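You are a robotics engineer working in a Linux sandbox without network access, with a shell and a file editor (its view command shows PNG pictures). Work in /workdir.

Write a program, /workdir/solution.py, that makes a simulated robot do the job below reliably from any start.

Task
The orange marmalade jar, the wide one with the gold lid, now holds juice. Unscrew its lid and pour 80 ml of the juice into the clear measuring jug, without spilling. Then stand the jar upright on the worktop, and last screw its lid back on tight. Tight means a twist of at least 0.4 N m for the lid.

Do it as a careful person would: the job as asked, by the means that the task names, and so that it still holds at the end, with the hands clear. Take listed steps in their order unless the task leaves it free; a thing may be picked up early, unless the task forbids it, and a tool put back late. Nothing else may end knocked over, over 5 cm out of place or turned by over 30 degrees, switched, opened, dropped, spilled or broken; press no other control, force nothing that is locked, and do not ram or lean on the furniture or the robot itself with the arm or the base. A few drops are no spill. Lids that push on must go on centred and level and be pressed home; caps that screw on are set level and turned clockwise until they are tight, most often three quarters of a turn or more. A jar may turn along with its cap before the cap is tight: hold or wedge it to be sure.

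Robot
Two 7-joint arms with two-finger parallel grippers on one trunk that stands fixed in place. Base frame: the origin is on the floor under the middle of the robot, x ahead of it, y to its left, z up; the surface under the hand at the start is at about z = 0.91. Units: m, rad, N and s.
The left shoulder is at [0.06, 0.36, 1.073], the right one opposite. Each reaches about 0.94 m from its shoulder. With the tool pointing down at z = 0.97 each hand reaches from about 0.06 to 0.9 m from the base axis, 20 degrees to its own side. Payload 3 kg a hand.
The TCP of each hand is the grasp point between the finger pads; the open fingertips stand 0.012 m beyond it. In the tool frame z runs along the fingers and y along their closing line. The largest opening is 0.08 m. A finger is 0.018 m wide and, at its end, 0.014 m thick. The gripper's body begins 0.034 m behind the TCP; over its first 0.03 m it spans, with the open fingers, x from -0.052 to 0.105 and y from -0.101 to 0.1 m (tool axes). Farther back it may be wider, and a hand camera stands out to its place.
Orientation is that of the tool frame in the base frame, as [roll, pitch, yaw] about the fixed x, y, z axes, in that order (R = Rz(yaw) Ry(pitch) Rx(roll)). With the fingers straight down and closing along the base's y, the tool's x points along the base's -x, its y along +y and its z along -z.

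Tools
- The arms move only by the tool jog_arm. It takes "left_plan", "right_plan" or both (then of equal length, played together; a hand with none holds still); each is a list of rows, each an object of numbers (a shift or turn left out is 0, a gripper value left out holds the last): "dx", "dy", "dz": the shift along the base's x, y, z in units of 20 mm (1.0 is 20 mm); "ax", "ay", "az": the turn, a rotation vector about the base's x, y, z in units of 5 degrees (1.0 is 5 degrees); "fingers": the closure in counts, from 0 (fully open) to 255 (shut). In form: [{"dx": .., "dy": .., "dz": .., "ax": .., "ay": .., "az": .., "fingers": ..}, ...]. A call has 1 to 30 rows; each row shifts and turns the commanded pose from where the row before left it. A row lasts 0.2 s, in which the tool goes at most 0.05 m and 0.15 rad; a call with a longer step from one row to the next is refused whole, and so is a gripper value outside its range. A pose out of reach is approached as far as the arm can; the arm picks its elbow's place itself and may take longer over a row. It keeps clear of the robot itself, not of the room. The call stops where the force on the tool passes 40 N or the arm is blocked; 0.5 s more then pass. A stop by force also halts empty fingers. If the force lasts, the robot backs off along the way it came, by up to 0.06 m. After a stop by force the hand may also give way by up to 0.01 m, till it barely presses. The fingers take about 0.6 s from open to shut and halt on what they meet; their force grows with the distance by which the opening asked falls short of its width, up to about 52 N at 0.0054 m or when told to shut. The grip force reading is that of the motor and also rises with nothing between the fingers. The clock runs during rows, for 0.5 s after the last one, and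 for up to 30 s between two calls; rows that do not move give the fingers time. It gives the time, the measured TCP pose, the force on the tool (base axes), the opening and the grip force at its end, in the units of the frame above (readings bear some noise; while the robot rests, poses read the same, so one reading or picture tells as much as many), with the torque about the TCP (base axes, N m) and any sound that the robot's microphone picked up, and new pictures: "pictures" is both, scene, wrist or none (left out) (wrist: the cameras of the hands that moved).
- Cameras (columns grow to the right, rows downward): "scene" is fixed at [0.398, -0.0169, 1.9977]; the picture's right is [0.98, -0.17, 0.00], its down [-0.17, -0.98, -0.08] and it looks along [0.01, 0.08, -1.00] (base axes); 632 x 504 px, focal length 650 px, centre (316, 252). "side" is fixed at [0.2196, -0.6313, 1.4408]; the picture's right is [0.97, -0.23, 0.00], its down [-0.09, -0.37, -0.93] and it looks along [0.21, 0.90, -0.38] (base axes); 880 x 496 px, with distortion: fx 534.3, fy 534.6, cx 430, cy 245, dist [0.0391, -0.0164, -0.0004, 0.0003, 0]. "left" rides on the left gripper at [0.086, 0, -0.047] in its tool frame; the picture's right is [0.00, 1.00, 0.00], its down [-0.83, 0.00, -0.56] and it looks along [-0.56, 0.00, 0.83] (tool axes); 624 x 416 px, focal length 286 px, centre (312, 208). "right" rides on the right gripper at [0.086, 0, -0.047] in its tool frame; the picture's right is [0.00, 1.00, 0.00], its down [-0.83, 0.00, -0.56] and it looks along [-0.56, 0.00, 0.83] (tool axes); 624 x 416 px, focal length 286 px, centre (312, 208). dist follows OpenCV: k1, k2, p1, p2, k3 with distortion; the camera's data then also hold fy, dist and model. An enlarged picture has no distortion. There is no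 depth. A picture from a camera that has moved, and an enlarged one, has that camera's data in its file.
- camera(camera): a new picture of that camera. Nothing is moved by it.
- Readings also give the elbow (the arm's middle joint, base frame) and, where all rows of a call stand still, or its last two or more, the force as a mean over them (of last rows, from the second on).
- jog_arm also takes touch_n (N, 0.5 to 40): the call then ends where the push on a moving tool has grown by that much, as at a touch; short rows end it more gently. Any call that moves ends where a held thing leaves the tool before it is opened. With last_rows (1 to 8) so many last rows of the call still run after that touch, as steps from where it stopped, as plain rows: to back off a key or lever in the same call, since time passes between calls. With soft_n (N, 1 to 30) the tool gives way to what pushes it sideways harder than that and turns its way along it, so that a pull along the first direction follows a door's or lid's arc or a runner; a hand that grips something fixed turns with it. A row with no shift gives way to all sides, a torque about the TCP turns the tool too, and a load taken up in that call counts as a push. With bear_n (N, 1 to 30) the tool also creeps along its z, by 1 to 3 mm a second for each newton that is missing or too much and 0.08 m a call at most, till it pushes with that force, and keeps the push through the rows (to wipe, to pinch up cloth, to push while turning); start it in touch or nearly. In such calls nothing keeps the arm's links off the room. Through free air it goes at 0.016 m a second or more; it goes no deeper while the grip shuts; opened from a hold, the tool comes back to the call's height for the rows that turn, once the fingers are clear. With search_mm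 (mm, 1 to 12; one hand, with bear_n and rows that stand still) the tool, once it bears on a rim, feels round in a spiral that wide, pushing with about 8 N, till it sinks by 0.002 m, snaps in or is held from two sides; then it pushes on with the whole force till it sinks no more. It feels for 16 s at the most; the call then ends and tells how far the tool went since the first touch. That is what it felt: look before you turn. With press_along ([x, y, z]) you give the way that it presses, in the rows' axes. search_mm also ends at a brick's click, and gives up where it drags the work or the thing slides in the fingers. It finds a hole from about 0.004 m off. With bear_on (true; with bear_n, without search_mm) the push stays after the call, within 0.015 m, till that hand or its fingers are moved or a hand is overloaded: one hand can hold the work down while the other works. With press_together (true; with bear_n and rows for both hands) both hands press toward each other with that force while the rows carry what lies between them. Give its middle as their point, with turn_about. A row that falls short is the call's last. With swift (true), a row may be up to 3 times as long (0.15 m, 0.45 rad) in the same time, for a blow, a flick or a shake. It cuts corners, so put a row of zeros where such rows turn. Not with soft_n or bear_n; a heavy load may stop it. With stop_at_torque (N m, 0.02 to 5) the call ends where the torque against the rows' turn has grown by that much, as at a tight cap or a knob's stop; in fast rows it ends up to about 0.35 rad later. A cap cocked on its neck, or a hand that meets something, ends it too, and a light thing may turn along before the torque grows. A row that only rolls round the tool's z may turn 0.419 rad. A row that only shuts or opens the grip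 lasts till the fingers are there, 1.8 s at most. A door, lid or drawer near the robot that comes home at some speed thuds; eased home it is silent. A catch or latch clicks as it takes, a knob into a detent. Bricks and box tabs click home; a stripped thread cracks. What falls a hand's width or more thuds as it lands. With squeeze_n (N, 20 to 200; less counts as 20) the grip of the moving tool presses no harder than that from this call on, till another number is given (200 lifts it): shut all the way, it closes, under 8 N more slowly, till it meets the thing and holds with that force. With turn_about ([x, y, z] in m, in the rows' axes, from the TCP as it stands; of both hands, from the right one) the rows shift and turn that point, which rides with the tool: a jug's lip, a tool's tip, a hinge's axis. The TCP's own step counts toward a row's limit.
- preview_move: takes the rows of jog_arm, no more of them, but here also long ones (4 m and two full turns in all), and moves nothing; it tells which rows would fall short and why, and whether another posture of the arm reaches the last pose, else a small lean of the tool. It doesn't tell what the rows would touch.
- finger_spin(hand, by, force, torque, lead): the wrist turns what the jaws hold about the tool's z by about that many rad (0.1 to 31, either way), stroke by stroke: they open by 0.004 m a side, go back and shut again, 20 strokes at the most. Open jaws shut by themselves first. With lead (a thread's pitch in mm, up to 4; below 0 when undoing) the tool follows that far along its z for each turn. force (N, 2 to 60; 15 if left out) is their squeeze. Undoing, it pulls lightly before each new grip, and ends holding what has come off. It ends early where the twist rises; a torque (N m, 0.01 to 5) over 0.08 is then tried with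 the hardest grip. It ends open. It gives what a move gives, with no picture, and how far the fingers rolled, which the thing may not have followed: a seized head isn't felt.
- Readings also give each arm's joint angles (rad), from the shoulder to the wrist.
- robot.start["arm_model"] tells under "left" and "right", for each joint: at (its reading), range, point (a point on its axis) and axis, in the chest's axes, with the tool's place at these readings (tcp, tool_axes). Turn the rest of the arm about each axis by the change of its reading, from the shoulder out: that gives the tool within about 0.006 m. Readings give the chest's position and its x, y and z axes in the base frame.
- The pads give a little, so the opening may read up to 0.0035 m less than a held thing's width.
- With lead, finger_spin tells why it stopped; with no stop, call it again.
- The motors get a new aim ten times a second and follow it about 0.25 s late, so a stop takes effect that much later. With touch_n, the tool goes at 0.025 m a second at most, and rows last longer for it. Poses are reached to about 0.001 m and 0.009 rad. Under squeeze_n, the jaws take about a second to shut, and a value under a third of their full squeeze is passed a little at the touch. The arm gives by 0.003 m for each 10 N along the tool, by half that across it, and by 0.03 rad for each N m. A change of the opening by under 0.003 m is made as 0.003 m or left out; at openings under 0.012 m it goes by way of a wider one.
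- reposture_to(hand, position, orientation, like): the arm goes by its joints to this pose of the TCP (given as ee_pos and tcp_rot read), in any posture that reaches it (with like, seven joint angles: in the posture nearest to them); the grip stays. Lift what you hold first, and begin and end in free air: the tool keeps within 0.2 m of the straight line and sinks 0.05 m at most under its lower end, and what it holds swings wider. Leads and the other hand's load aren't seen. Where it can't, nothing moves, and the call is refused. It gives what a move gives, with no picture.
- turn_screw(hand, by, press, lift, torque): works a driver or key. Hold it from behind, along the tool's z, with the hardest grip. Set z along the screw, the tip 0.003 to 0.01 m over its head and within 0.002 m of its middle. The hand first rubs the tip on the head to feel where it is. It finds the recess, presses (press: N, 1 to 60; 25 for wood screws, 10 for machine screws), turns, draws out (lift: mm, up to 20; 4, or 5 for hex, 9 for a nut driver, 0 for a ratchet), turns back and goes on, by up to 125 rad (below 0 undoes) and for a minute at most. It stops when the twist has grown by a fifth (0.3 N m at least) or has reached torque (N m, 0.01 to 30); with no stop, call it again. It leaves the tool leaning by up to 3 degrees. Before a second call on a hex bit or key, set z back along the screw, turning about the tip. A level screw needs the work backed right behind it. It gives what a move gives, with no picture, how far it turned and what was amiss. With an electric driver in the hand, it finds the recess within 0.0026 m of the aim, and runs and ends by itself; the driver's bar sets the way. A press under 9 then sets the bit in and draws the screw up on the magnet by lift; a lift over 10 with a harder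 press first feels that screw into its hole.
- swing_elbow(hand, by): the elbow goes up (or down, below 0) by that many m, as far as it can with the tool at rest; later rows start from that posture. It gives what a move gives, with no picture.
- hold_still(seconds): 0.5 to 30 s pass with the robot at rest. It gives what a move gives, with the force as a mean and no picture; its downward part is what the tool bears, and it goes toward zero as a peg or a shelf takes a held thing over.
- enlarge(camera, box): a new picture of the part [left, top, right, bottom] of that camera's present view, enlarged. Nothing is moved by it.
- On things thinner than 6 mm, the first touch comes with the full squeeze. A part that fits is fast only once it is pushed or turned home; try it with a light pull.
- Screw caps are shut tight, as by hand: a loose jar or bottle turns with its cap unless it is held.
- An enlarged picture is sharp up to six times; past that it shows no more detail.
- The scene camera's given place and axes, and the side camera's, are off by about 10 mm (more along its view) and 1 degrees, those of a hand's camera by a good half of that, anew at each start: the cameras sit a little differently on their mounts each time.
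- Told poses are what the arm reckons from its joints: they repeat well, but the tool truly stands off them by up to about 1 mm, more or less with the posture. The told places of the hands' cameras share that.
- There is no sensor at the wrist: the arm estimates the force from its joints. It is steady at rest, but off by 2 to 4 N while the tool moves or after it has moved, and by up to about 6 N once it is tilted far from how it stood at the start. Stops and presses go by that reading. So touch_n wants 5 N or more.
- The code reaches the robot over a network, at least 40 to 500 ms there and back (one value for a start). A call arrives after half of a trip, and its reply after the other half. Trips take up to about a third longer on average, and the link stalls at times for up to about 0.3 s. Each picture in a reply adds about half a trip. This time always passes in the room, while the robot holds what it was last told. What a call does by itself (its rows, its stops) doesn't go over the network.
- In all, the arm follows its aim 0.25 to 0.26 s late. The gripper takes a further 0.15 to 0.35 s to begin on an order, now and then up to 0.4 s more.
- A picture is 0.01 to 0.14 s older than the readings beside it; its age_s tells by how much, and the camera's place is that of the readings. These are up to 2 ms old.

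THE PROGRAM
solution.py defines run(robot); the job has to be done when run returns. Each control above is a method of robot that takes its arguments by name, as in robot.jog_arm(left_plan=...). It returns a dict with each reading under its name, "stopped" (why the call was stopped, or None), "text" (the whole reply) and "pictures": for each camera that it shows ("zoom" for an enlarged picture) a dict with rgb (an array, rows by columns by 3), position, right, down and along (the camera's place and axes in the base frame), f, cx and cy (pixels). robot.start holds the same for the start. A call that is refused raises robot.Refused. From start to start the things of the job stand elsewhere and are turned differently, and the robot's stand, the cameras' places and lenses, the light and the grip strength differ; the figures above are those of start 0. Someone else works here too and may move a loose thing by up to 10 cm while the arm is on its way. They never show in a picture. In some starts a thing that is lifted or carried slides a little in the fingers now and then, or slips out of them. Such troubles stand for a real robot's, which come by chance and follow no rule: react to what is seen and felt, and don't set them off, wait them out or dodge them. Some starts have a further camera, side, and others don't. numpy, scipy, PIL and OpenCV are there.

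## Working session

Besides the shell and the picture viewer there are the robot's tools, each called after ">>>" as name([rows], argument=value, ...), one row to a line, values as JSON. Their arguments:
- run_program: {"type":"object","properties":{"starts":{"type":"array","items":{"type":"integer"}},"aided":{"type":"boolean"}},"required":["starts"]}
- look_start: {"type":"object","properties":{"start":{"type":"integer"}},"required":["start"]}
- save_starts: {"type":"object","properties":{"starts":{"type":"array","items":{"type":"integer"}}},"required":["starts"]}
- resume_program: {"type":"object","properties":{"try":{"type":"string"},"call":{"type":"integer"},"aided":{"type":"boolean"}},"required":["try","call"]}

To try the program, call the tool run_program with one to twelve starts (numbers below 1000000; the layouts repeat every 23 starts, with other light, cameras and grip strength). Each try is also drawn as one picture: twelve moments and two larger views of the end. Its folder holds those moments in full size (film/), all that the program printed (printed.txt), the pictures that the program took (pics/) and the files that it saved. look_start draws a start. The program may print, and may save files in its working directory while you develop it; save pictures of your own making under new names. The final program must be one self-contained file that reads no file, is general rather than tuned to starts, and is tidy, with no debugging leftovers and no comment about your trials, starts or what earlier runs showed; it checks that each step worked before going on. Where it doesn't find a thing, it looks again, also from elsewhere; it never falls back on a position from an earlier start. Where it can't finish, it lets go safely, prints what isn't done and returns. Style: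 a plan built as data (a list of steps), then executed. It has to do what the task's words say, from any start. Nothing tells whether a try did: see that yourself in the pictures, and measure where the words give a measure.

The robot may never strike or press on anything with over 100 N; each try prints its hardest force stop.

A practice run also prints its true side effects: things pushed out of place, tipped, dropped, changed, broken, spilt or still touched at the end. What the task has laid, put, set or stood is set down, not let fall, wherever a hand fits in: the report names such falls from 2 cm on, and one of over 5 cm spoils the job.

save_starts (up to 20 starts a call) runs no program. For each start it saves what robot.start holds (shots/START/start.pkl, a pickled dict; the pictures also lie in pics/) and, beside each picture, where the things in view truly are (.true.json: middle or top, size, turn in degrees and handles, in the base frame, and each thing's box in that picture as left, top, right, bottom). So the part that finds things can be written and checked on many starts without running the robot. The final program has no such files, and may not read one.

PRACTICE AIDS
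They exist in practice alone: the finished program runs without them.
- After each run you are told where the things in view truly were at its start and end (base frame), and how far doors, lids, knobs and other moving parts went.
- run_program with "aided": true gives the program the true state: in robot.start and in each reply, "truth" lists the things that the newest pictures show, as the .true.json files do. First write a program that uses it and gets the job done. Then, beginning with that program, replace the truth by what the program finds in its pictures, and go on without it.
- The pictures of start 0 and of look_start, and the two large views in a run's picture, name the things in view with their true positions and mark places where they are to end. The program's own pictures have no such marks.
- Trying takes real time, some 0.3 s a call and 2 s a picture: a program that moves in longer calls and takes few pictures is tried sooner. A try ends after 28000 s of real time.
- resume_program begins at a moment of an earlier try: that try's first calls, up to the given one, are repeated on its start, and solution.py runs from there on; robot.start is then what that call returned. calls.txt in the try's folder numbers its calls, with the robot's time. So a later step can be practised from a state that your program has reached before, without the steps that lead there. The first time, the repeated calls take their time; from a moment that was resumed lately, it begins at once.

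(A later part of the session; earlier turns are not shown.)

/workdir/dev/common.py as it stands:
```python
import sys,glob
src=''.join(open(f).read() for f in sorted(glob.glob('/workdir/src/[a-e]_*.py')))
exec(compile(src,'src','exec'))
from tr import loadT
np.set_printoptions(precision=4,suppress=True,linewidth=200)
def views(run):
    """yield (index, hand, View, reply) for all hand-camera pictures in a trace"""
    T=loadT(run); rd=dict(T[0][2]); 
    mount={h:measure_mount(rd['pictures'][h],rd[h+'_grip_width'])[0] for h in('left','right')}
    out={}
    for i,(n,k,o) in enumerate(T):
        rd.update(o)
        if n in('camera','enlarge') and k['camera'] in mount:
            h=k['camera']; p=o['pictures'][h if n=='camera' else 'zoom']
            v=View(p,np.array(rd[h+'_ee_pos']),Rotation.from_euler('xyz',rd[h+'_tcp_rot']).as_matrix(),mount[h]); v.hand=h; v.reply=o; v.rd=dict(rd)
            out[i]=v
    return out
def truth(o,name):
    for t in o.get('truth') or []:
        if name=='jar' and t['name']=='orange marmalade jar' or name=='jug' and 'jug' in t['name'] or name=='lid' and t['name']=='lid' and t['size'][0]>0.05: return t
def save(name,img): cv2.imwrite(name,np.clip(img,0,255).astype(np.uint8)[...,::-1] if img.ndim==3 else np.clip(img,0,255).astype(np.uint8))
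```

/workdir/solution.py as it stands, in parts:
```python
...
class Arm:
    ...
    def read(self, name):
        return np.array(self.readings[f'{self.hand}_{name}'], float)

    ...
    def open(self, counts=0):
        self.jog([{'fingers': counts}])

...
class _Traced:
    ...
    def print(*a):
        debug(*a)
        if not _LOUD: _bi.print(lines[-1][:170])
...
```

```bash
cd /workdir/dev; python3 t31.py 059 | awk '{printf "%s g%s t%.1f; ",$1,$3,$5*1.337}'; echo; for s in $(seq 272 283); do echo "$s: $(grep -a POURED ../runs/059_start$s/log.txt | awk '{printf "%s ", $3}')  | $(grep -a turned ../runs/059_start$s/log.txt | tail -1 | sed 's/.*\] //') | $(grep -a 'shut off' ../runs/059_start$s/log.txt | tail -1)"; done; cd ..; python3 dev/build_final.py; python3 -m py_compile solution.py; cp solution.py dev/final_v6.py; diff solution.py dev/final_v4.py; md5sum solution.py
```

```text
059_start272 g77.9 t77.5; 059_start273 g83.6 t80.9; 059_start274 g79.4 t79.8; 059_start275 g81.4 t77.4; 059_start276 g82.3 t80.9; 059_start277 g78.2 t77.1; 059_start278 g80.7 t81.3; 059_start279 g80.8 t80.6; 059_start280 g81.6 t80.8; 059_start281 g80.5 t76.6; 059_start282 g83.2 t80.8; 059_start283 g80.3 t80.6; 
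272: 0 52.54 77.93   | 80.31 0.88 0.98 -0.56 True | [185] shut off by [ 0.6782 -0.1163 -0.3408] 0.9306
273: 0 50.78 83.65   | 7.155 0.845 0.84 -0.49 True | [179] shut off by [ 0.2085 -0.1545 -0.205 ] 0.8333
274: 0 45.75 79.36   | 75.72 0.79 0.52 -1.14 True | [187] shut off by [ 1.645   0.2166 -0.3673] 0.7361
275: 0 48.78 81.44   | 7.097 0.855 0.75 -1.4 True | [177] shut off by [-0.2535 -0.0046 -0.109 ] 0.8472
276: 0 49.89 82.28   | 4.811 0.83 0.74 -0.64 True | [167] shut off by [ 0.2467  1.0328 -0.0828] 0.9444
277: 0 51.51 78.21   | 80.73 0.88 0.97 -1.05 True | [203] shut off by [ 0.5499 -0.1965 -0.1646] 0.8889
278: 0 52.71 80.71   | 83.5 1.035 1.13 -0.65 True | [180] shut off by [ 0.1843  0.1975 -0.1524] 0.6528
279: 0 50 80.82   | 86.4 0.75 0.68 -0.73 True | [172] shut off by [ 0.2749 -0.0204 -0.111 ] 0.8611
280: 0 48.89 81.55   | 85.79 0.785 1.03 -0.63 True | [191] shut off by [-0.4028  1.2096 -0.0858] 0.9167
281: 0 51.88 52 72.02 80.51   | 4.239 0.83 0.68 -0.9 True | [190] shut off by [ 0.5267 -0.1493 -0.2704] 0.8333
282: 0 51.82 83.22   | 77.69 1.17 1.32 -1.02 True | [182] shut off by [ 0.2962  0.1037 -0.0349] 0.875
283: 0 49.35 80.29   | 77.26 1.095 1.31 -1 True | [182] shut off by [ 0.0295  0.4869 -0.2415] 0.8333
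unused ['_', '__init__', 'run']
long [] 1324
337,341c337,343
<     ranges = [np.linspace(-most, most, min(2 * round(most / step) + 1, 49))
<               for most, step in zip(play, (0.001, 0.001, 0.001, 0.1))]
<     starts = guess + np.stack(np.meshgrid(*ranges), -1).reshape(-1, 4)
<     scores = edge_scores(view.grey, map(outline, starts), 2.0)
<     seat, share = best_fit([guess, *starts[scores.argsort()[-4:]]])
---
>     seat, share = best_fit([guess])
>     if share < 0.8:
>         ranges = [np.linspace(-most, most, min(2 * round(most / step) + 1, 49))
>                   for most, step in zip(play, (0.001, 0.001, 0.001, 0.1))]
>         starts = guess + np.stack(np.meshgrid(*ranges), -1).reshape(-1, 4)
>         scores = edge_scores(view.grey, map(outline, starts), 2.0)
>         seat, share = best_fit([seat, *starts[scores.argsort()[-4:]]])
375c377
<     return juice_below(drop, math.acos(min(axes[2, 2], 1.0))) if share > 0.4 and in_sight > 15 else None
---
>     return juice_below(drop, math.acos(min(axes[2, 2], 1.0))) if share > 0.55 and in_sight > 15 else None
517,522d518
< def sits_safely(seat):
<     """Whether the pads are still on the jar's wide part, and about at its axis."""
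<     ahead, _, up, pitch = seat
<     return up > 0.03 and ahead - up * math.tan(pitch) < 0.02 and abs(pitch) < 0.3
< 
< 
661,662c657
<     holds = property(lambda self: self.width > 0.045 and self.read('grasp_force') > 15)
<     holds_well = property(lambda self: self.holds and abs(self.width - self.load_width) < 0.0035)
---
>     holds = property(lambda self: abs(self.width - self.load_width) < 0.0035 and self.read('grasp_force') > 15)
750,751c745
<         if not self.holds_well:
<             self.open()
---
>         if not self.holds:
762,765c756,759
<     def set_down(self, height, margin=0.025):
<         """Lower what the hand holds till it stands, expecting that with the TCP at a height or a margin over it."""
<         if self.height > height + margin + 0.005:
<             self.go(above(self.tcp, height + margin), pace=0.5)
---
>     def set_down(self, height):
>         """Lower what the hand holds till it stands, expecting that with the TCP at a height over the worktop."""
>         if self.height > height + 0.03:
>             self.go(above(self.tcp, height + 0.025), pace=0.5)
1039,1040d1032
<         if not sits_safely(self.seat):
<             raise Trouble('the jar has slid too far in the fingers')
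1063c1055
<         """Lift the open jar over the height of the jug, with a fresh, deep grip; set it down first if need be."""
---
>         """Lift the open jar, with a deep grip, over the height of the jug."""
1065,1067c1057,1058
<         if self.lifted:
<             self.put_jar_down()
<         self.seat_jar(POUR_DEPTH)
---
>         if not self.lifted:
>             self.seat_jar(POUR_DEPTH)
1069,1070d1059
<         if not self.holder.holds_well:
<             raise Trouble('the jar has slid too far in the fingers')
1161c1150
<             if missing < 3:
---
>             if missing < 2.5:
1186c1175
<         arm.set_down(min(arm.height - CARRY_UP, HOLD_HEIGHT), margin=0.055)
---
>         arm.set_down(arm.height - CARRY_UP)
1196,1197c1185
<             if not self.lifted:
<                 self.lift_jar()
---
>             self.lift_jar()
1297c1285
< TRIES = 8
---
> TRIES = 6
d1283eb9ddb99a41b5219b0c4d0d5338  solution.py
```

>>> run_program(starts=[284,285,286,287,288,289,290,291,292,293,294,295])

```text
start 284: the program ran to its end; ended at 438 s after 205 calls; force stops 0; side effects: none; picture: runs/060_start284/film.png
truly, at the start (base frame, m): orange marmalade jar middle [0.55, -0.035, 0.961], turned 154.0 degrees; measuring jug middle [0.315, 0.3, 0.982], turned -39.0 degrees; main worktop top [0.69, 0.136, 0.91], turned 90.0 degrees; lid middle [0.565, -0.284, 1.004], turned 110.0 degrees; lid middle [0.55, -0.035, 1.009], turned 154.0 degrees; spice jar middle [0.565, -0.284, 0.96], turned 110.0 degrees; salt shaker middle [0.65, -0.354, 0.954], turned 90.0 degrees; blender rotor middle [0.643, -0.096, 0.942], turned to 0.0 degrees (shut 0.0, open 360.0); blender plug middle [0.58, 0.197, 0.978], turned 0.0 degrees; dial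 middle [0.57, 0.58, 0.958], turned to 0.0 degrees (shut 0.0, open 355.0); potato masher middle [0.888, -0.266, 0.939], turned 102.0 degrees
truly, at the end (base frame, m): orange marmalade jar middle [0.48, -0.029, 0.961], turned 154.0 degrees; measuring jug middle [0.315, 0.3, 0.982], turned -39.0 degrees; main worktop top [0.69, 0.136, 0.91], turned 90.0 degrees; lid middle [0.48, -0.029, 1.009], turned -117.0 degrees; blender rotor middle [0.643, -0.096, 0.942], turned to 0.0 degrees (shut 0.0, open 360.0); blender plug middle [0.58, 0.197, 0.978], turned 0.0 degrees; lid middle [0.565, -0.284, 1.004], turned 110.0 degrees; spice jar middle [0.565, -0.284, 0.96], turned 110.0 degrees; front right burner knob middle [0.567, -0.565, 0.926], turned to 230.0 degrees (shut 0.0, open 245.0); salt shaker middle [0.65, -0.354, 0.954], turned 90.0 degrees
truly, parts that move: blender rotor turns from 0 (shut) to 360 (open) degrees: 0 at the start, 0 to 0 on the way, 0 at the end; dial turns from 0 (shut) to 355 (open) degrees: 0 at the start, 0 to 0 on the way, 0 at the end; blender button slides from 0 (shut) to 3 (open) mm: -0 at the start, -0 to -0 on the way, -0 at the end; front right burner knob turns from 0 (shut) to 245 (open) degrees: 230 at the start, 230 to 230 on the way, 230 at the end
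Done: 79 ml poured, and the jar is shut.

start 285: the program ran to its end; ended at 369 s after 173 calls; force stops 0; side effects: none; picture: runs/060_start285/film.png
truly, at the start (base frame, m): orange marmalade jar middle [0.349, -0.02, 0.961], turned 155.0 degrees; measuring jug middle [0.388, 0.538, 0.982], turned 64.0 degrees; main worktop top [0.69, 0.186, 0.91], turned 90.0 degrees; lid middle [0.565, -0.119, 1.004], turned 110.0 degrees; lid middle [0.349, -0.02, 1.009], turned 155.0 degrees; blender plug middle [0.58, 0.247, 0.978], turned 0.0 degrees; spice jar middle [0.565, -0.119, 0.96], turned 110.0 degrees; dial middle [0.57, 0.63, 0.958], turned to 0.0 degrees (shut 0.0, open 355.0); blender rotor middle [0.643, -0.046, 0.942], turned to 0.0 degrees (shut 0.0, open 360.0); kitchen timer middle [0.57, 0.63, 0.927], turned 30.0 degrees; salt shaker middle [0.65, -0.189, 0.954], turned 90.0 degrees
truly, at the end (base frame, m): orange marmalade jar middle [0.348, -0.02, 0.961], turned 156.0 degrees; measuring jug middle [0.388, 0.538, 0.982], turned 64.0 degrees; main worktop top [0.69, 0.186, 0.91], turned 90.0 degrees; lid middle [0.348, -0.02, 1.009], turned -115.0 degrees; lid middle [0.565, -0.119, 1.004], turned 110.0 degrees; spice jar middle [0.565, -0.119, 0.96], turned 110.0 degrees; blender rotor middle [0.643, -0.046, 0.942], turned to 0.0 degrees (shut 0.0, open 360.0); blender plug middle [0.58, 0.247, 0.978], turned 0.0 degrees; front right burner knob middle [0.567, -0.515, 0.926], turned to 230.0 degrees (shut 0.0, open 245.0); salt shaker middle [0.65, -0.189, 0.954], turned 90.0 degrees
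truly, parts that move: dial turns from 0 (shut) to 355 (open) degrees: 0 at the start, 0 to 0 on the way, 0 at the end; blender rotor turns from 0 (shut) to 360 (open) degrees: 0 at the start, 0 to 0 on the way, 0 at the end; front right burner knob turns from 0 (shut) to 245 (open) degrees: 230 at the start, 230 to 230 on the way, 230 at the end
Done: 78 ml poured, and the jar is shut.

start 286: the program ran to its end; ended at 362 s after 188 calls; force stops 0; side effects: none; picture: runs/060_start286/film.png
truly, at the start (base frame, m): orange marmalade jar middle [0.419, -0.161, 0.961], turned -67.0 degrees; measuring jug middle [0.402, 0.183, 0.982], turned 54.0 degrees; main worktop top [0.69, 0.186, 0.91], turned 90.0 degrees; blender plug middle [0.58, 0.247, 0.978], turned 0.0 degrees; lid middle [0.419, -0.161, 1.009], turned -67.0 degrees; lid middle [0.674, -0.28, 1.004], turned 110.0 degrees
truly, at the end (base frame, m): orange marmalade jar middle [0.36, -0.15, 0.961], turned -77.0 degrees; measuring jug middle [0.402, 0.183, 0.982], turned 54.0 degrees; main worktop top [0.69, 0.186, 0.91], turned 90.0 degrees; lid middle [0.36, -0.15, 1.009], turned 20.0 degrees; blender rotor middle [0.643, -0.046, 0.942], turned to 0.0 degrees (shut 0.0, open 360.0); lid middle [0.674, -0.28, 1.004], turned 110.0 degrees; front right burner knob middle [0.567, -0.515, 0.926], turned to 230.0 degrees (shut 0.0, open 245.0); spice jar middle [0.674, -0.28, 0.96], turned 110.0 degrees; back right burner knob middle [0.567, -0.615, 0.926], turned to 0.0 degrees (shut 0.0, open 245.0)
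truly, parts that move: blender rotor turns from 0 (shut) to 360 (open) degrees: 0 at the start, 0 to 0 on the way, 0 at the end; front right burner knob turns from 0 (shut) to 245 (open) degrees: 230 at the start, 230 to 230 on the way, 230 at the end; back right burner knob turns from 0 (shut) to 245 (open) degrees: 0 at the start, 0 to 0 on the way, 0 at the end
Done: 82 ml poured, and the jar is shut.

start 287: the program ran to its end; ended at 399 s after 189 calls; force stops 0; side effects: none; picture: runs/060_start287/film.png
truly, at the start (base frame, m): orange marmalade jar middle [0.275, -0.057, 0.961], turned -105.0 degrees; measuring jug middle [0.323, 0.103, 0.982], turned -21.0 degrees; main worktop top [0.69, 0.186, 0.91], turned 90.0 degrees; lid middle [0.565, -0.223, 1.004], turned 110.0 degrees; spice jar middle [0.565, -0.223, 0.96], turned 110.0 degrees; salt shaker middle [0.65, -0.293, 0.954], turned 90.0 degrees; blender rotor middle [0.643, -0.046, 0.942], turned to 0.0 degrees (shut 0.0, open 360.0); blender plug middle [0.58, 0.247, 0.978], turned 0.0 degrees; potato masher middle [0.888, -0.216, 0.939], turned 102.0 degrees
truly, at the end (base frame, m): orange marmalade jar middle [0.299, -0.114, 0.961], turned -114.0 degrees; measuring jug middle [0.323, 0.103, 0.982], turned -21.0 degrees; main worktop top [0.69, 0.186, 0.91], turned 90.0 degrees; lid middle [0.299, -0.114, 1.01], turned -21.0 degrees; lid middle [0.565, -0.223, 1.004], turned 110.0 degrees; spice jar middle [0.565, -0.223, 0.96], turned 110.0 degrees; front right burner knob middle [0.567, -0.515, 0.926], turned to 230.0 degrees (shut 0.0, open 245.0); back right burner knob middle [0.567, -0.615, 0.926], turned to 0.0 degrees (shut 0.0, open 245.0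)
truly, parts that move: blender rotor turns from 0 (shut) to 360 (open) degrees: 0 at the start, 0 to 0 on the way, 0 at the end; front right burner knob turns from 0 (shut) to 245 (open) degrees: 230 at the start, 230 to 230 on the way, 230 at the end; back right burner knob turns from 0 (shut) to 245 (open) degrees: 0 at the start, 0 to 0 on the way, 0 at the end
Done: 80 ml poured, and the jar is shut.

start 288: the program ran to its end; ended at 382 s after 190 calls; force stops 0; side effects: none; picture: runs/060_start288/film.png
truly, at the start (base frame, m): orange marmalade jar middle [0.427, -0.165, 0.961], turned 28.0 degrees; measuring jug middle [0.365, 0.248, 0.982], turned 28.0 degrees; main worktop top [0.74, 0.136, 0.91], turned 90.0 degrees; lid middle [0.427, -0.165, 1.009], turned 28.0 degrees; blender plug middle [0.63, 0.197, 0.978], turned 0.0 degrees
truly, at the end (base frame, m): orange marmalade jar middle [0.419, -0.12, 0.961], turned 19.0 degrees; measuring jug middle [0.365, 0.248, 0.982], turned 28.0 degrees; main worktop top [0.74, 0.136, 0.91], turned 90.0 degrees; lid middle [0.419, -0.12, 1.009], turned 111.0 degrees; lid middle [0.615, -0.384, 1.004], turned 110.0 degrees; blender rotor middle [0.693, -0.096, 0.942], turned to 0.0 degrees (shut 0.0, open 360.0); spice jar middle [0.615, -0.384, 0.96], turned 110.0 degrees; blender plug middle [0.63, 0.197, 0.978], turned 0.0 degrees
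truly, parts that move: blender rotor turns from 0 (shut) to 360 (open) degrees: 0 at the start, 0 to 0 on the way, 0 at the end; front right burner knob turns from 0 (shut) to 245 (open) degrees: 230 at the start, 230 to 230 on the way, 230 at the end
Done: 79 ml poured, and the jar is shut.

start 289: the program ran to its end; ended at 416 s after 188 calls; force stops 0; side effects: none; picture: runs/060_start289/film.png
truly, at the start (base frame, m): orange marmalade jar middle [0.274, -0.198, 0.961], turned 119.0 degrees; measuring jug middle [0.36, 0.351, 0.982], turned 85.0 degrees; main worktop top [0.69, 0.186, 0.91], turned 90.0 degrees; blender plug middle [0.58, 0.247, 0.978], turned 0.0 degrees; lid middle [0.274, -0.198, 1.009], turned 119.0 degrees; lid middle [0.663, -0.28, 1.004], turned 110.0 degrees; blender rotor middle [0.643, -0.046, 0.942], turned to 0.0 degrees (shut 0.0, open 360.0)
truly, at the end (base frame, m): orange marmalade jar middle [0.298, -0.115, 0.961], turned 127.0 degrees; measuring jug middle [0.36, 0.351, 0.982], turned 85.0 degrees; main worktop top [0.69, 0.186, 0.91], turned 90.0 degrees; lid middle [0.298, -0.115, 1.009], turned 124.0 degrees; front right burner knob middle [0.567, -0.515, 0.926], turned to 230.0 degrees (shut 0.0, open 245.0)
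truly, parts that move: blender rotor turns from 0 (shut) to 360 (open) degrees: 0 at the start, 0 to 0 on the way, 0 at the end; front right burner knob turns from 0 (shut) to 245 (open) degrees: 230 at the start, 230 to 230 on the way, 230 at the end; back right burner knob turns from 0 (shut) to 245 (open) degrees: 0 at the start, 0 to 0 on the way, 0 at the end; dial turns from 0 (shut) to 355 (open) degrees: 0 at the start, 0 to 0 on the way, 0 at the end
Done: 79 ml poured, and the jar is shut.

start 290: the program ran to its end; ended at 332 s after 170 calls; force stops 0; side effects: none; picture: runs/060_start290/film.png
truly, at the start (base frame, m): orange marmalade jar middle [0.39, -0.144, 0.961], turned -5.0 degrees; measuring jug middle [0.513, 0.113, 0.982], turned 25.0 degrees; main worktop top [0.79, -0.014, 0.91], turned 90.0 degrees; lid middle [0.39, -0.144, 1.009], turned -5.0 degrees; lid middle [0.665, -0.312, 1.004], turned 110.0 degrees; spice jar middle [0.665, -0.312, 0.96], turned 110.0 degrees
truly, at the end (base frame, m): orange marmalade jar middle [0.39, -0.144, 0.961], turned -6.0 degrees; measuring jug middle [0.513, 0.113, 0.982], turned 25.0 degrees; main worktop top [0.79, -0.014, 0.91], turned 90.0 degrees; lid middle [0.39, -0.144, 1.009], turned -35.0 degrees; lid middle [0.665, -0.312, 1.004], turned 110.0 degrees; spice jar middle [0.665, -0.312, 0.96], turned 110.0 degrees; blender plug middle [0.68, 0.047, 0.978], turned 0.0 degrees
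truly, parts that move: blender rotor turns from 0 (shut) to 360 (open) degrees: 0 at the start, 0 to 0 on the way, 0 at the end; dial turns from 0 (shut) to 355 (open) degrees: 0 at the start, 0 to 0 on the way, 0 at the end
Done: 80 ml poured, and the jar is shut.

start 291: the program ran to its end; ended at 349 s after 173 calls; force stops 0; side effects: none; picture: runs/060_start291/film.png
truly, at the start (base frame, m): orange marmalade jar middle [0.484, 0.02, 0.961], turned -49.0 degrees; measuring jug middle [0.331, 0.339, 0.982], turned 60.0 degrees; main worktop top [0.69, 0.186, 0.91], turned 90.0 degrees; lid middle [0.484, 0.02, 1.009], turned -49.0 degrees; lid middle [0.481, -0.28, 1.004], turned 110.0 degrees; blender plug middle [0.58, 0.247, 0.978], turned 0.0 degrees
truly, at the end (base frame, m): orange marmalade jar middle [0.484, 0.02, 0.961], turned -49.0 degrees; measuring jug middle [0.331, 0.339, 0.982], turned 60.0 degrees; main worktop top [0.69, 0.186, 0.91], turned 90.0 degrees; lid middle [0.484, 0.02, 1.009], turned -48.0 degrees; blender rotor middle [0.643, -0.046, 0.942], turned to 0.0 degrees (shut 0.0, open 360.0); blender plug middle [0.58, 0.247, 0.978], turned 0.0 degrees; lid middle [0.481, -0.28, 1.004], turned 110.0 degrees; spice jar middle [0.481, -0.28, 0.96], turned 110.0 degrees; salt shaker middle [0.566, -0.35, 0.954], turned 90.0 degrees; front right burner knob middle [0.567, -0.515, 0.926], turned to 230.0 degrees (shut 0.0, open 245.0)
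truly, parts that move: front right burner knob turns from 0 (shut) to 245 (open) degrees: 230 at the start, 230 to 230 on the way, 230 at the end; back right burner knob turns from 0 (shut) to 245 (open) degrees: 0 at the start, 0 to 0 on the way, 0 at the end; blender rotor turns from 0 (shut) to 360 (open) degrees: 0 at the start, 0 to 0 on the way, 0 at the end; blender button slides from 0 (shut) to 3 (open) mm: -0 at the start, -0 to -0 on the way, -0 at the end; dial turns from 0 (shut) to 355 (open) degrees: 0 at the start, 0 to 0 on the way, 0 at the end
Done: 79 ml poured, and the jar is shut.

start 292: the program ran to its end; ended at 358 s after 179 calls; force stops 0; side effects: none; picture: runs/060_start292/film.png
truly, at the start (base frame, m): orange marmalade jar middle [0.384, -0.036, 0.961], turned 2.0 degrees; measuring jug middle [0.49, 0.178, 0.982], turned 180.0 degrees; main worktop top [0.74, 0.186, 0.91], turned 90.0 degrees; lid middle [0.384, -0.036, 1.009], turned 2.0 degrees; lid middle [0.615, -0.218, 1.004], turned 110.0 degrees; spice jar middle [0.615, -0.218, 0.96], turned 110.0 degrees; blender rotor middle [0.693, -0.046, 0.942], turned to 0.0 degrees (shut 0.0, open 360.0)
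truly, at the end (base frame, m): orange marmalade jar middle [0.385, -0.036, 0.961], turned 4.0 degrees; measuring jug middle [0.49, 0.178, 0.982], turned -180.0 degrees; main worktop top [0.74, 0.186, 0.91], turned 90.0 degrees; lid middle [0.385, -0.036, 1.01], turned 109.0 degrees; lid middle [0.615, -0.218, 1.004], turned 110.0 degrees; spice jar middle [0.615, -0.218, 0.96], turned 110.0 degrees; blender rotor middle [0.693, -0.046, 0.942], turned to 0.0 degrees (shut 0.0, open 360.0); blender plug middle [0.63, 0.247, 0.978], turned 0.0 degrees; front right burner knob middle [0.617, -0.515, 0.926], turned to 230.0 degrees (shut 0.0, open 245.0)
truly, parts that move: blender rotor turns from 0 (shut) to 360 (open) degrees: 0 at the start, 0 to 0 on the way, 0 at the end; front right burner knob turns from 0 (shut) to 245 (open) degrees: 230 at the start, 230 to 230 on the way, 230 at the end
Done: 79 ml poured, and the jar is shut.

start 293: the program ran to its end; ended at 257 s after 146 calls; force stops 0; side effects: jam jar tipped; spilled 96 ml or g; something was spilt; picture: runs/060_start293/film.png
truly, at the start (base frame, m): orange marmalade jar middle [0.494, 0.095, 0.961], turned -141.0 degrees; measuring jug middle [0.351, 0.343, 0.982], turned -67.0 degrees; main worktop top [0.69, 0.186, 0.91], turned 90.0 degrees; lid middle [0.494, 0.095, 1.009], turned -142.0 degrees; lid middle [0.565, -0.161, 1.004], turned 110.0 degrees; spice jar middle [0.565, -0.161, 0.96], turned 110.0 degrees; blender rotor middle [0.643, -0.046, 0.942], turned to 0.0 degrees (shut 0.0, open 360.0); dial middle [0.57, 0.63, 0.958], turned to 0.0 degrees (shut 0.0, open 355.0); blender plug middle [0.58, 0.247, 0.978], turned 0.0 degrees; kitchen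 timer middle [0.57, 0.63, 0.927], turned 30.0 degrees; salt shaker middle [0.65, -0.231, 0.954], turned 90.0 degrees
truly, at the end (base frame, m): orange marmalade jar middle [0.469, -0.014, 0.946], turned -165.0 degrees; measuring jug middle [0.351, 0.343, 0.982], turned -67.0 degrees; main worktop top [0.69, 0.186, 0.91], turned 90.0 degrees; lid middle [0.421, -0.138, 0.917], turned 122.0 degrees; lid middle [0.565, -0.161, 1.004], turned 110.0 degrees; blender plug middle [0.58, 0.247, 0.978], turned 0.0 degrees; spice jar middle [0.565, -0.161, 0.96], turned 110.0 degrees; blender rotor middle [0.643, -0.046, 0.942], turned to 0.0 degrees (shut 0.0, open 360.0); front right burner knob middle [0.567, -0.515, 0.926], turned to 230.0 degrees (shut 0.0, open 245.0); salt shaker middle [0.65, -0.231, 0.954], turned 90.0 degrees
truly, parts that move: blender rotor turns from 0 (shut) to 360 (open) degrees: 0 at the start, 0 to 0 on the way, 0 at the end; dial turns from 0 (shut) to 355 (open) degrees: 0 at the start, 0 to 0 on the way, 0 at the end; front right burner knob turns from 0 (shut) to 245 (open) degrees: 230 at the start, 230 to 230 on the way, 230 at the end
Could not pour 80 ml into the jug: the left hand did not get to [0.446 0.062 1.136] (stopped in row 10 (left hand): the held thing left the tool; the commanded pose is now the measured one).
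Could not pour 80 ml into the jug: the jar does not stand where it was.
Could not pour 80 ml into the jug: the jar does not stand where it was.
Could not pour 80 ml into the jug: the jar does not stand where it was.
Could not pour 80 ml into the jug: the jar does not stand where it was.
Could not pour 80 ml into the jug: the jar does not stand where it was.
Could not pour 80 ml into the jug: the jar does not stand where it was.
Could not pour 80 ml into the jug: the jar does not stand where it was.
Giving up: the jar does not stand where it was. Not done: pour 80 ml into the jug; stand the jar upright; screw the lid on tight; take the hands away

start 294: the program ran to its end; ended at 381 s after 186 calls; force stops 0; side effects: none; picture: runs/060_start294/film.png
truly, at the start (base frame, m): orange marmalade jar middle [0.329, -0.02, 0.961], turned -61.0 degrees; measuring jug middle [0.352, 0.158, 0.982], turned -23.0 degrees; main worktop top [0.74, 0.136, 0.91], turned 90.0 degrees; lid middle [0.615, -0.249, 1.004], turned 110.0 degrees; blender plug middle [0.63, 0.197, 0.978], turned 0.0 degrees; spice jar middle [0.615, -0.249, 0.96], turned 110.0 degrees; salt shaker middle [0.7, -0.319, 0.954], turned 90.0 degrees; blender rotor middle [0.693, -0.096, 0.942], turned to 0.0 degrees (shut 0.0, open 360.0); lid middle [0.329, -0.02, 1.009], turned -61.0 degrees
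truly, at the end (base frame, m): orange marmalade jar middle [0.36, -0.088, 0.961], turned -61.0 degrees; measuring jug middle [0.352, 0.158, 0.982], turned -23.0 degrees; main worktop top [0.74, 0.136, 0.91], turned 90.0 degrees; lid middle [0.36, -0.088, 1.01], turned 33.0 degrees; lid middle [0.615, -0.249, 1.004], turned 110.0 degrees; spice jar middle [0.615, -0.249, 0.96], turned 110.0 degrees; blender rotor middle [0.693, -0.096, 0.942], turned to 0.0 degrees (shut 0.0, open 360.0)
truly, parts that move: blender rotor turns from 0 (shut) to 360 (open) degrees: 0 at the start, 0 to 0 on the way, 0 at the end; front right burner knob turns from 0 (shut) to 245 (open) degrees: 230 at the start, 230 to 230 on the way, 230 at the end
Done: 83 ml poured, and the jar is shut.

start 295: the program ran to its end; ended at 366 s after 179 calls; force stops 0; side effects: none; picture: runs/060_start295/film.png
truly, at the start (base frame, m): orange marmalade jar middle [0.278, -0.133, 0.961], turned 68.0 degrees; measuring jug middle [0.393, 0.102, 0.982], turned -137.0 degrees; main worktop top [0.69, -0.014, 0.91], turned 90.0 degrees; lid middle [0.278, -0.133, 1.009], turned 68.0 degrees; lid middle [0.496, -0.48, 1.004], turned 110.0 degrees; blender plug middle [0.58, 0.047, 0.978], turned 0.0 degrees
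truly, at the end (base frame, m): orange marmalade jar middle [0.301, -0.121, 0.961], turned 69.0 degrees; measuring jug middle [0.393, 0.102, 0.982], turned -137.0 degrees; main worktop top [0.69, -0.014, 0.91], turned 90.0 degrees; lid middle [0.301, -0.121, 1.01], turned 74.0 degrees; lid middle [0.496, -0.48, 1.004], turned 110.0 degrees; spice jar middle [0.496, -0.48, 0.96], turned 110.0 degrees; blender plug middle [0.58, 0.047, 0.978], turned 0.0 degrees; salt shaker middle [0.581, -0.55, 0.954], turned 90.0 degrees
truly, parts that move: dial turns from 0 (shut) to 355 (open) degrees: 0 at the start, 0 to 0 on the way, 0 at the end; blender rotor turns from 0 (shut) to 360 (open) degrees: 0 at the start, 0 to 0 on the way, 0 at the end
Done: 81 ml poured, and the jar is shut.
```

```bash
cd /workdir; ls runs/060_start284/film | tr '\n' ' '; python3 - <<'E'
import cv2,numpy as np
ims=[]
for s in range(284,296):
    im=cv2.imread(f'runs/060_start{s}/film.png')[600:1000,:640]
    cv2.putText(im,str(s),(5,25),0,0.8,(0,0,255),2); ims.append(im)
cv2.imwrite('/tmp/m060.png',np.vstack([np.hstack(ims[i:i+3]) for i in range(0,12,3)]))
E
```

```text
00_0s.png 01_25s.png 02_46s.png 03_66s.png 04_94s.png 05_125s.png 06_159s.png 07_201s.png 08_251s.png 09_295s.png 10_370s.png 11_438s.png 
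```

View /tmp/m060.png

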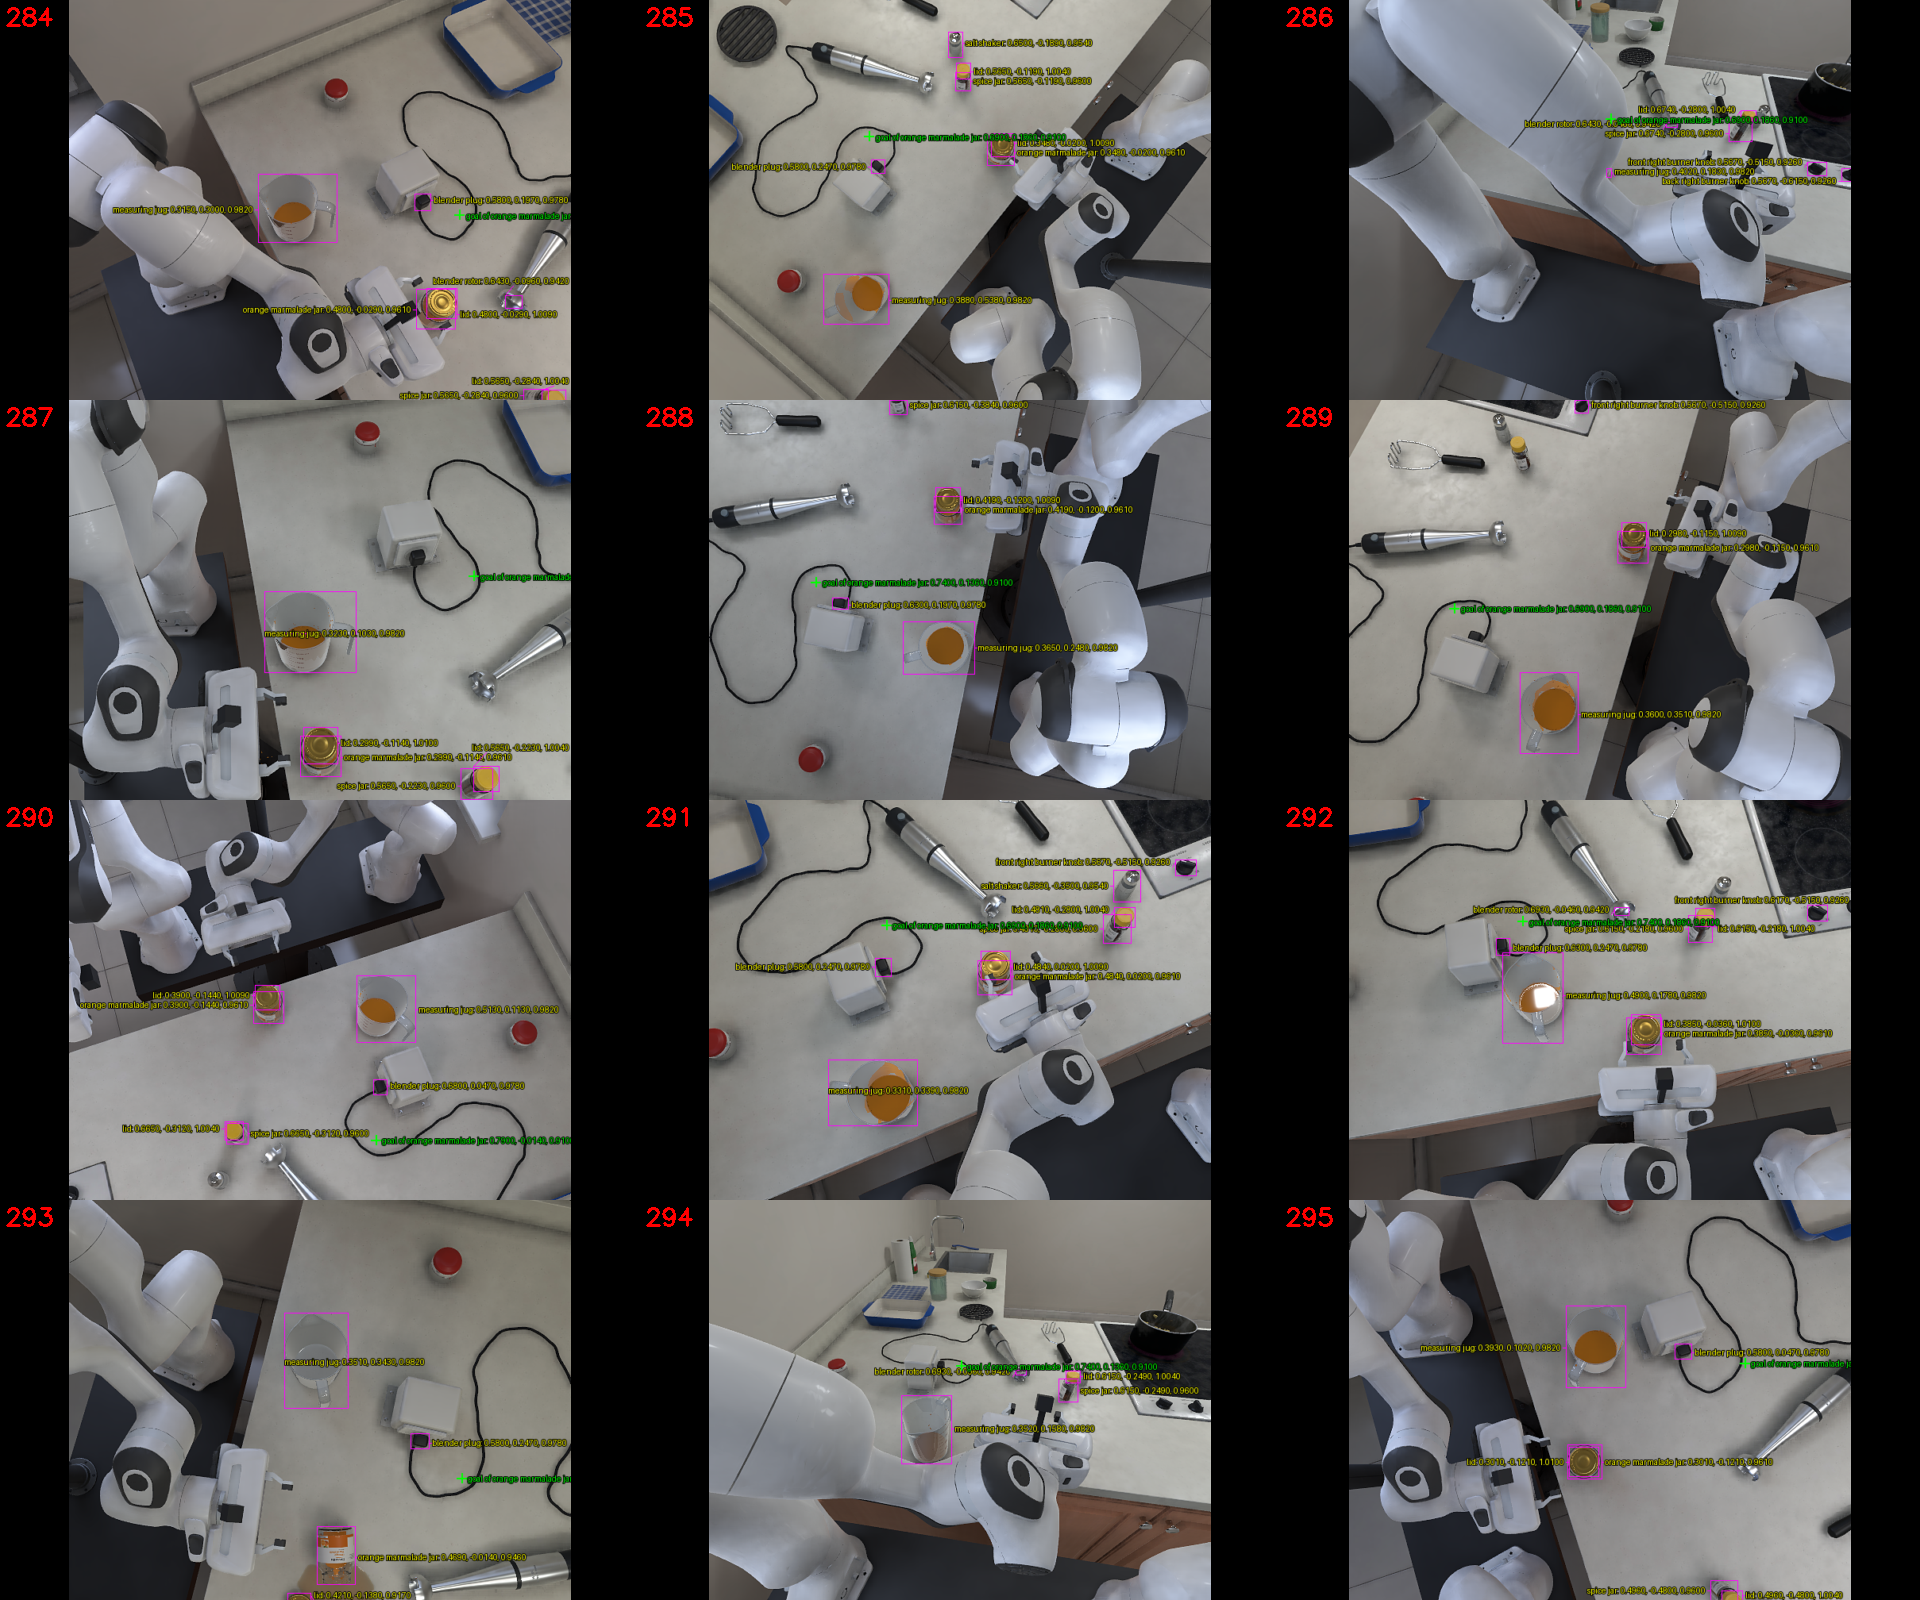

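View /workdir/runs/060_start293/film.png

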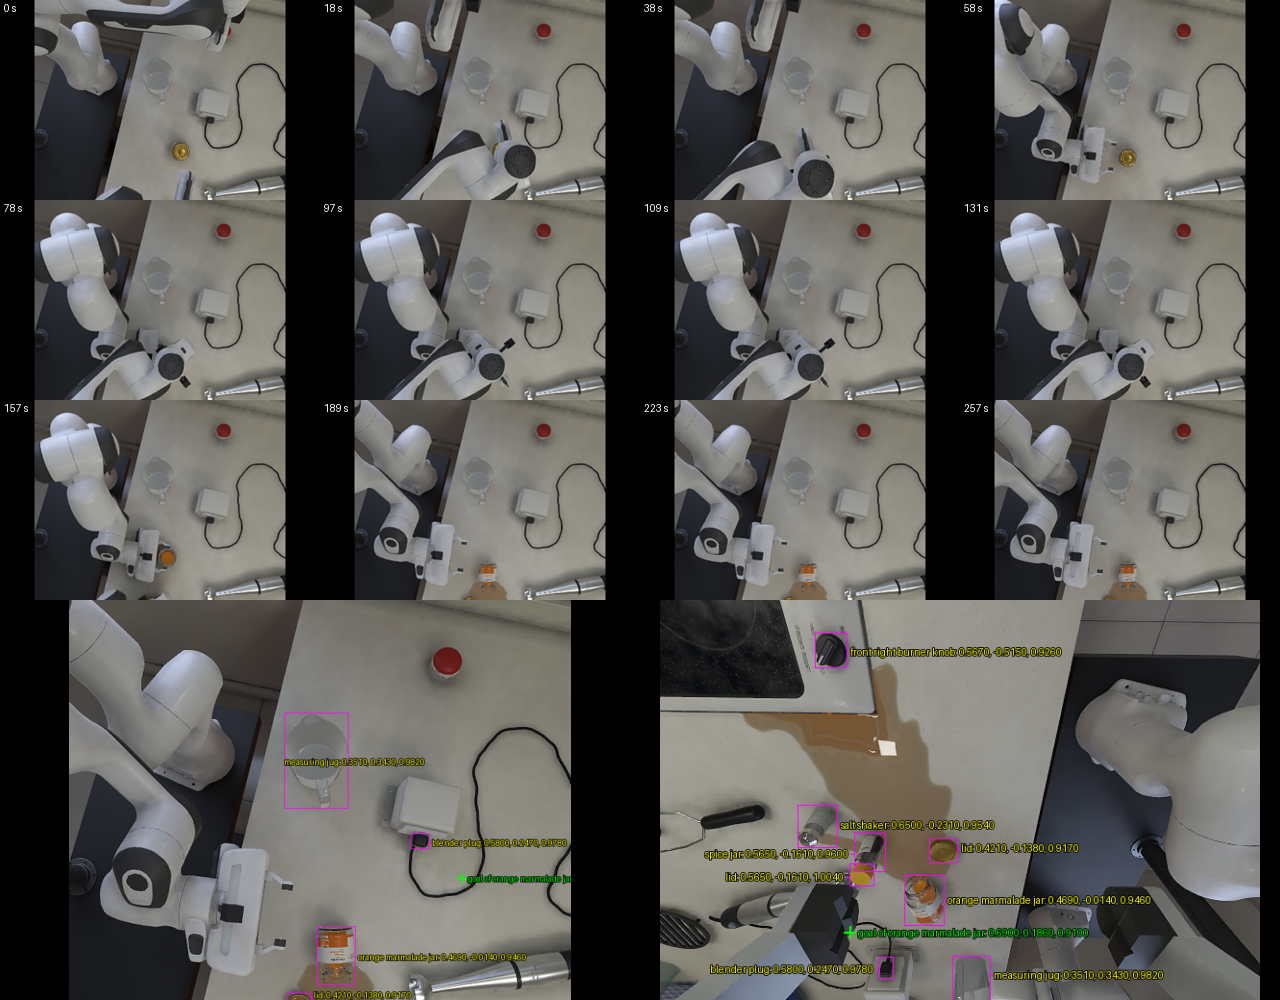

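```bash
cd /workdir; md5sum solution.py dev/final_v6.py; grep -n -i -E "debug|DBG|pickle|truth|open\(['\"]|np\.load|imread|imwrite|start [0-9]|trial|earlier run" solution.py; grep -n "^import\|^from" solution.py; tail -40 solution.py
```

```text
d1283eb9ddb99a41b5219b0c4d0d5338  solution.py
d1283eb9ddb99a41b5219b0c4d0d5338  dev/final_v6.py
187:        def misses(trial):
188:            return ((outline(trial)[0] - edges) * normals).sum(axis=1)
190:        def cost(trial):
191:            miss, soft = misses(trial)[seen], 0.25 * reach
192:            return np.r_[np.sign(miss) * soft * np.sqrt(np.log1p((miss / soft) ** 2)), (trial - guess) / spread]
6:import math
7:import warnings
9:import cv2
10:import numpy as np
11:from scipy import ndimage
12:from scipy.optimize import least_squares
13:from scipy.spatial.transform import Rotation

# What is to be done, how, what to do when that fails, and how many steps to go back then.
PLAN = [
    ("measure the cameras' mounts", Job.calibrate, Job.start_over, 0),
    ('find the jar and the jug', Job.survey, Job.start_over, 0),
    ('make room round the jar', Job.make_room, Job.start_over, 1),
    ('hold the jar', Job.hold_jar, Job.start_over, 2),
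    ('unscrew the lid', Job.open_jar, Job.clear_opener, 0),
    ('pour 80 ml into the jug', Job.pour, Job.tip_back, 0),
    ('stand the jar upright', Job.stand_jar, Job.tip_back, 0),
    ('screw the lid on tight', Job.shut_jar, Job.clear_opener, 1),
    ('take the hands away', Job.clear_hands, Job.clear_opener, 0),
]
TRIES = 8


def run(robot):
    job, index, failures = Job(robot), 0, [0] * len(PLAN)
    try:
        while index < len(PLAN):
            aim, act, undo, back = PLAN[index]
            try:
                act(job)
                index += 1
            except (Trouble, robot.Refused) as trouble:
                print(f'Could not {aim}: {trouble}.')
                failures[index] += 1
                if failures[index] == TRIES:
                    raise
                undo(job)
                index -= back
    except (Trouble, robot.Refused) as trouble:
        print(f'Giving up: {trouble}. Not done:', '; '.join(step[0] for step in PLAN[index:]))
        try:
            job.clear_hands()
        except (Trouble, robot.Refused) as trouble:
            print(f'The hands stay where they are: {trouble}.')
    else:
        verdict = 'Done' if job.poured_ml < WANTED_ML + 6 else 'Not done as asked, too much ran out'
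        print(f'{verdict}: {job.poured_ml:.0f} ml poured, and the jar is shut.')
```

```bash
cd /workdir && md5sum solution.py dev/final_v6.py && python3 -c "import ast;ast.parse(open('solution.py').read());print('parses')" && wc -l solution.py && grep -nE "open\(|pickle|np\.load|imwrite|imread|truth" solution.py || true
```

```text
d1283eb9ddb99a41b5219b0c4d0d5338  solution.py
d1283eb9ddb99a41b5219b0c4d0d5338  dev/final_v6.py
parses
1323 solution.py
745:    def open(self, counts=0):
751:            self.open()
919:        arm.open()
963:        arm.open()
1005:            arm.open(AJAR)
1030:            self.holder.open()
1046:        arm.open()
1224:        arm.open()
1246:                    return arm.open()
1247:            arm.open(AJAR)
1260:        arm.open()
1272:        arm.open()
```

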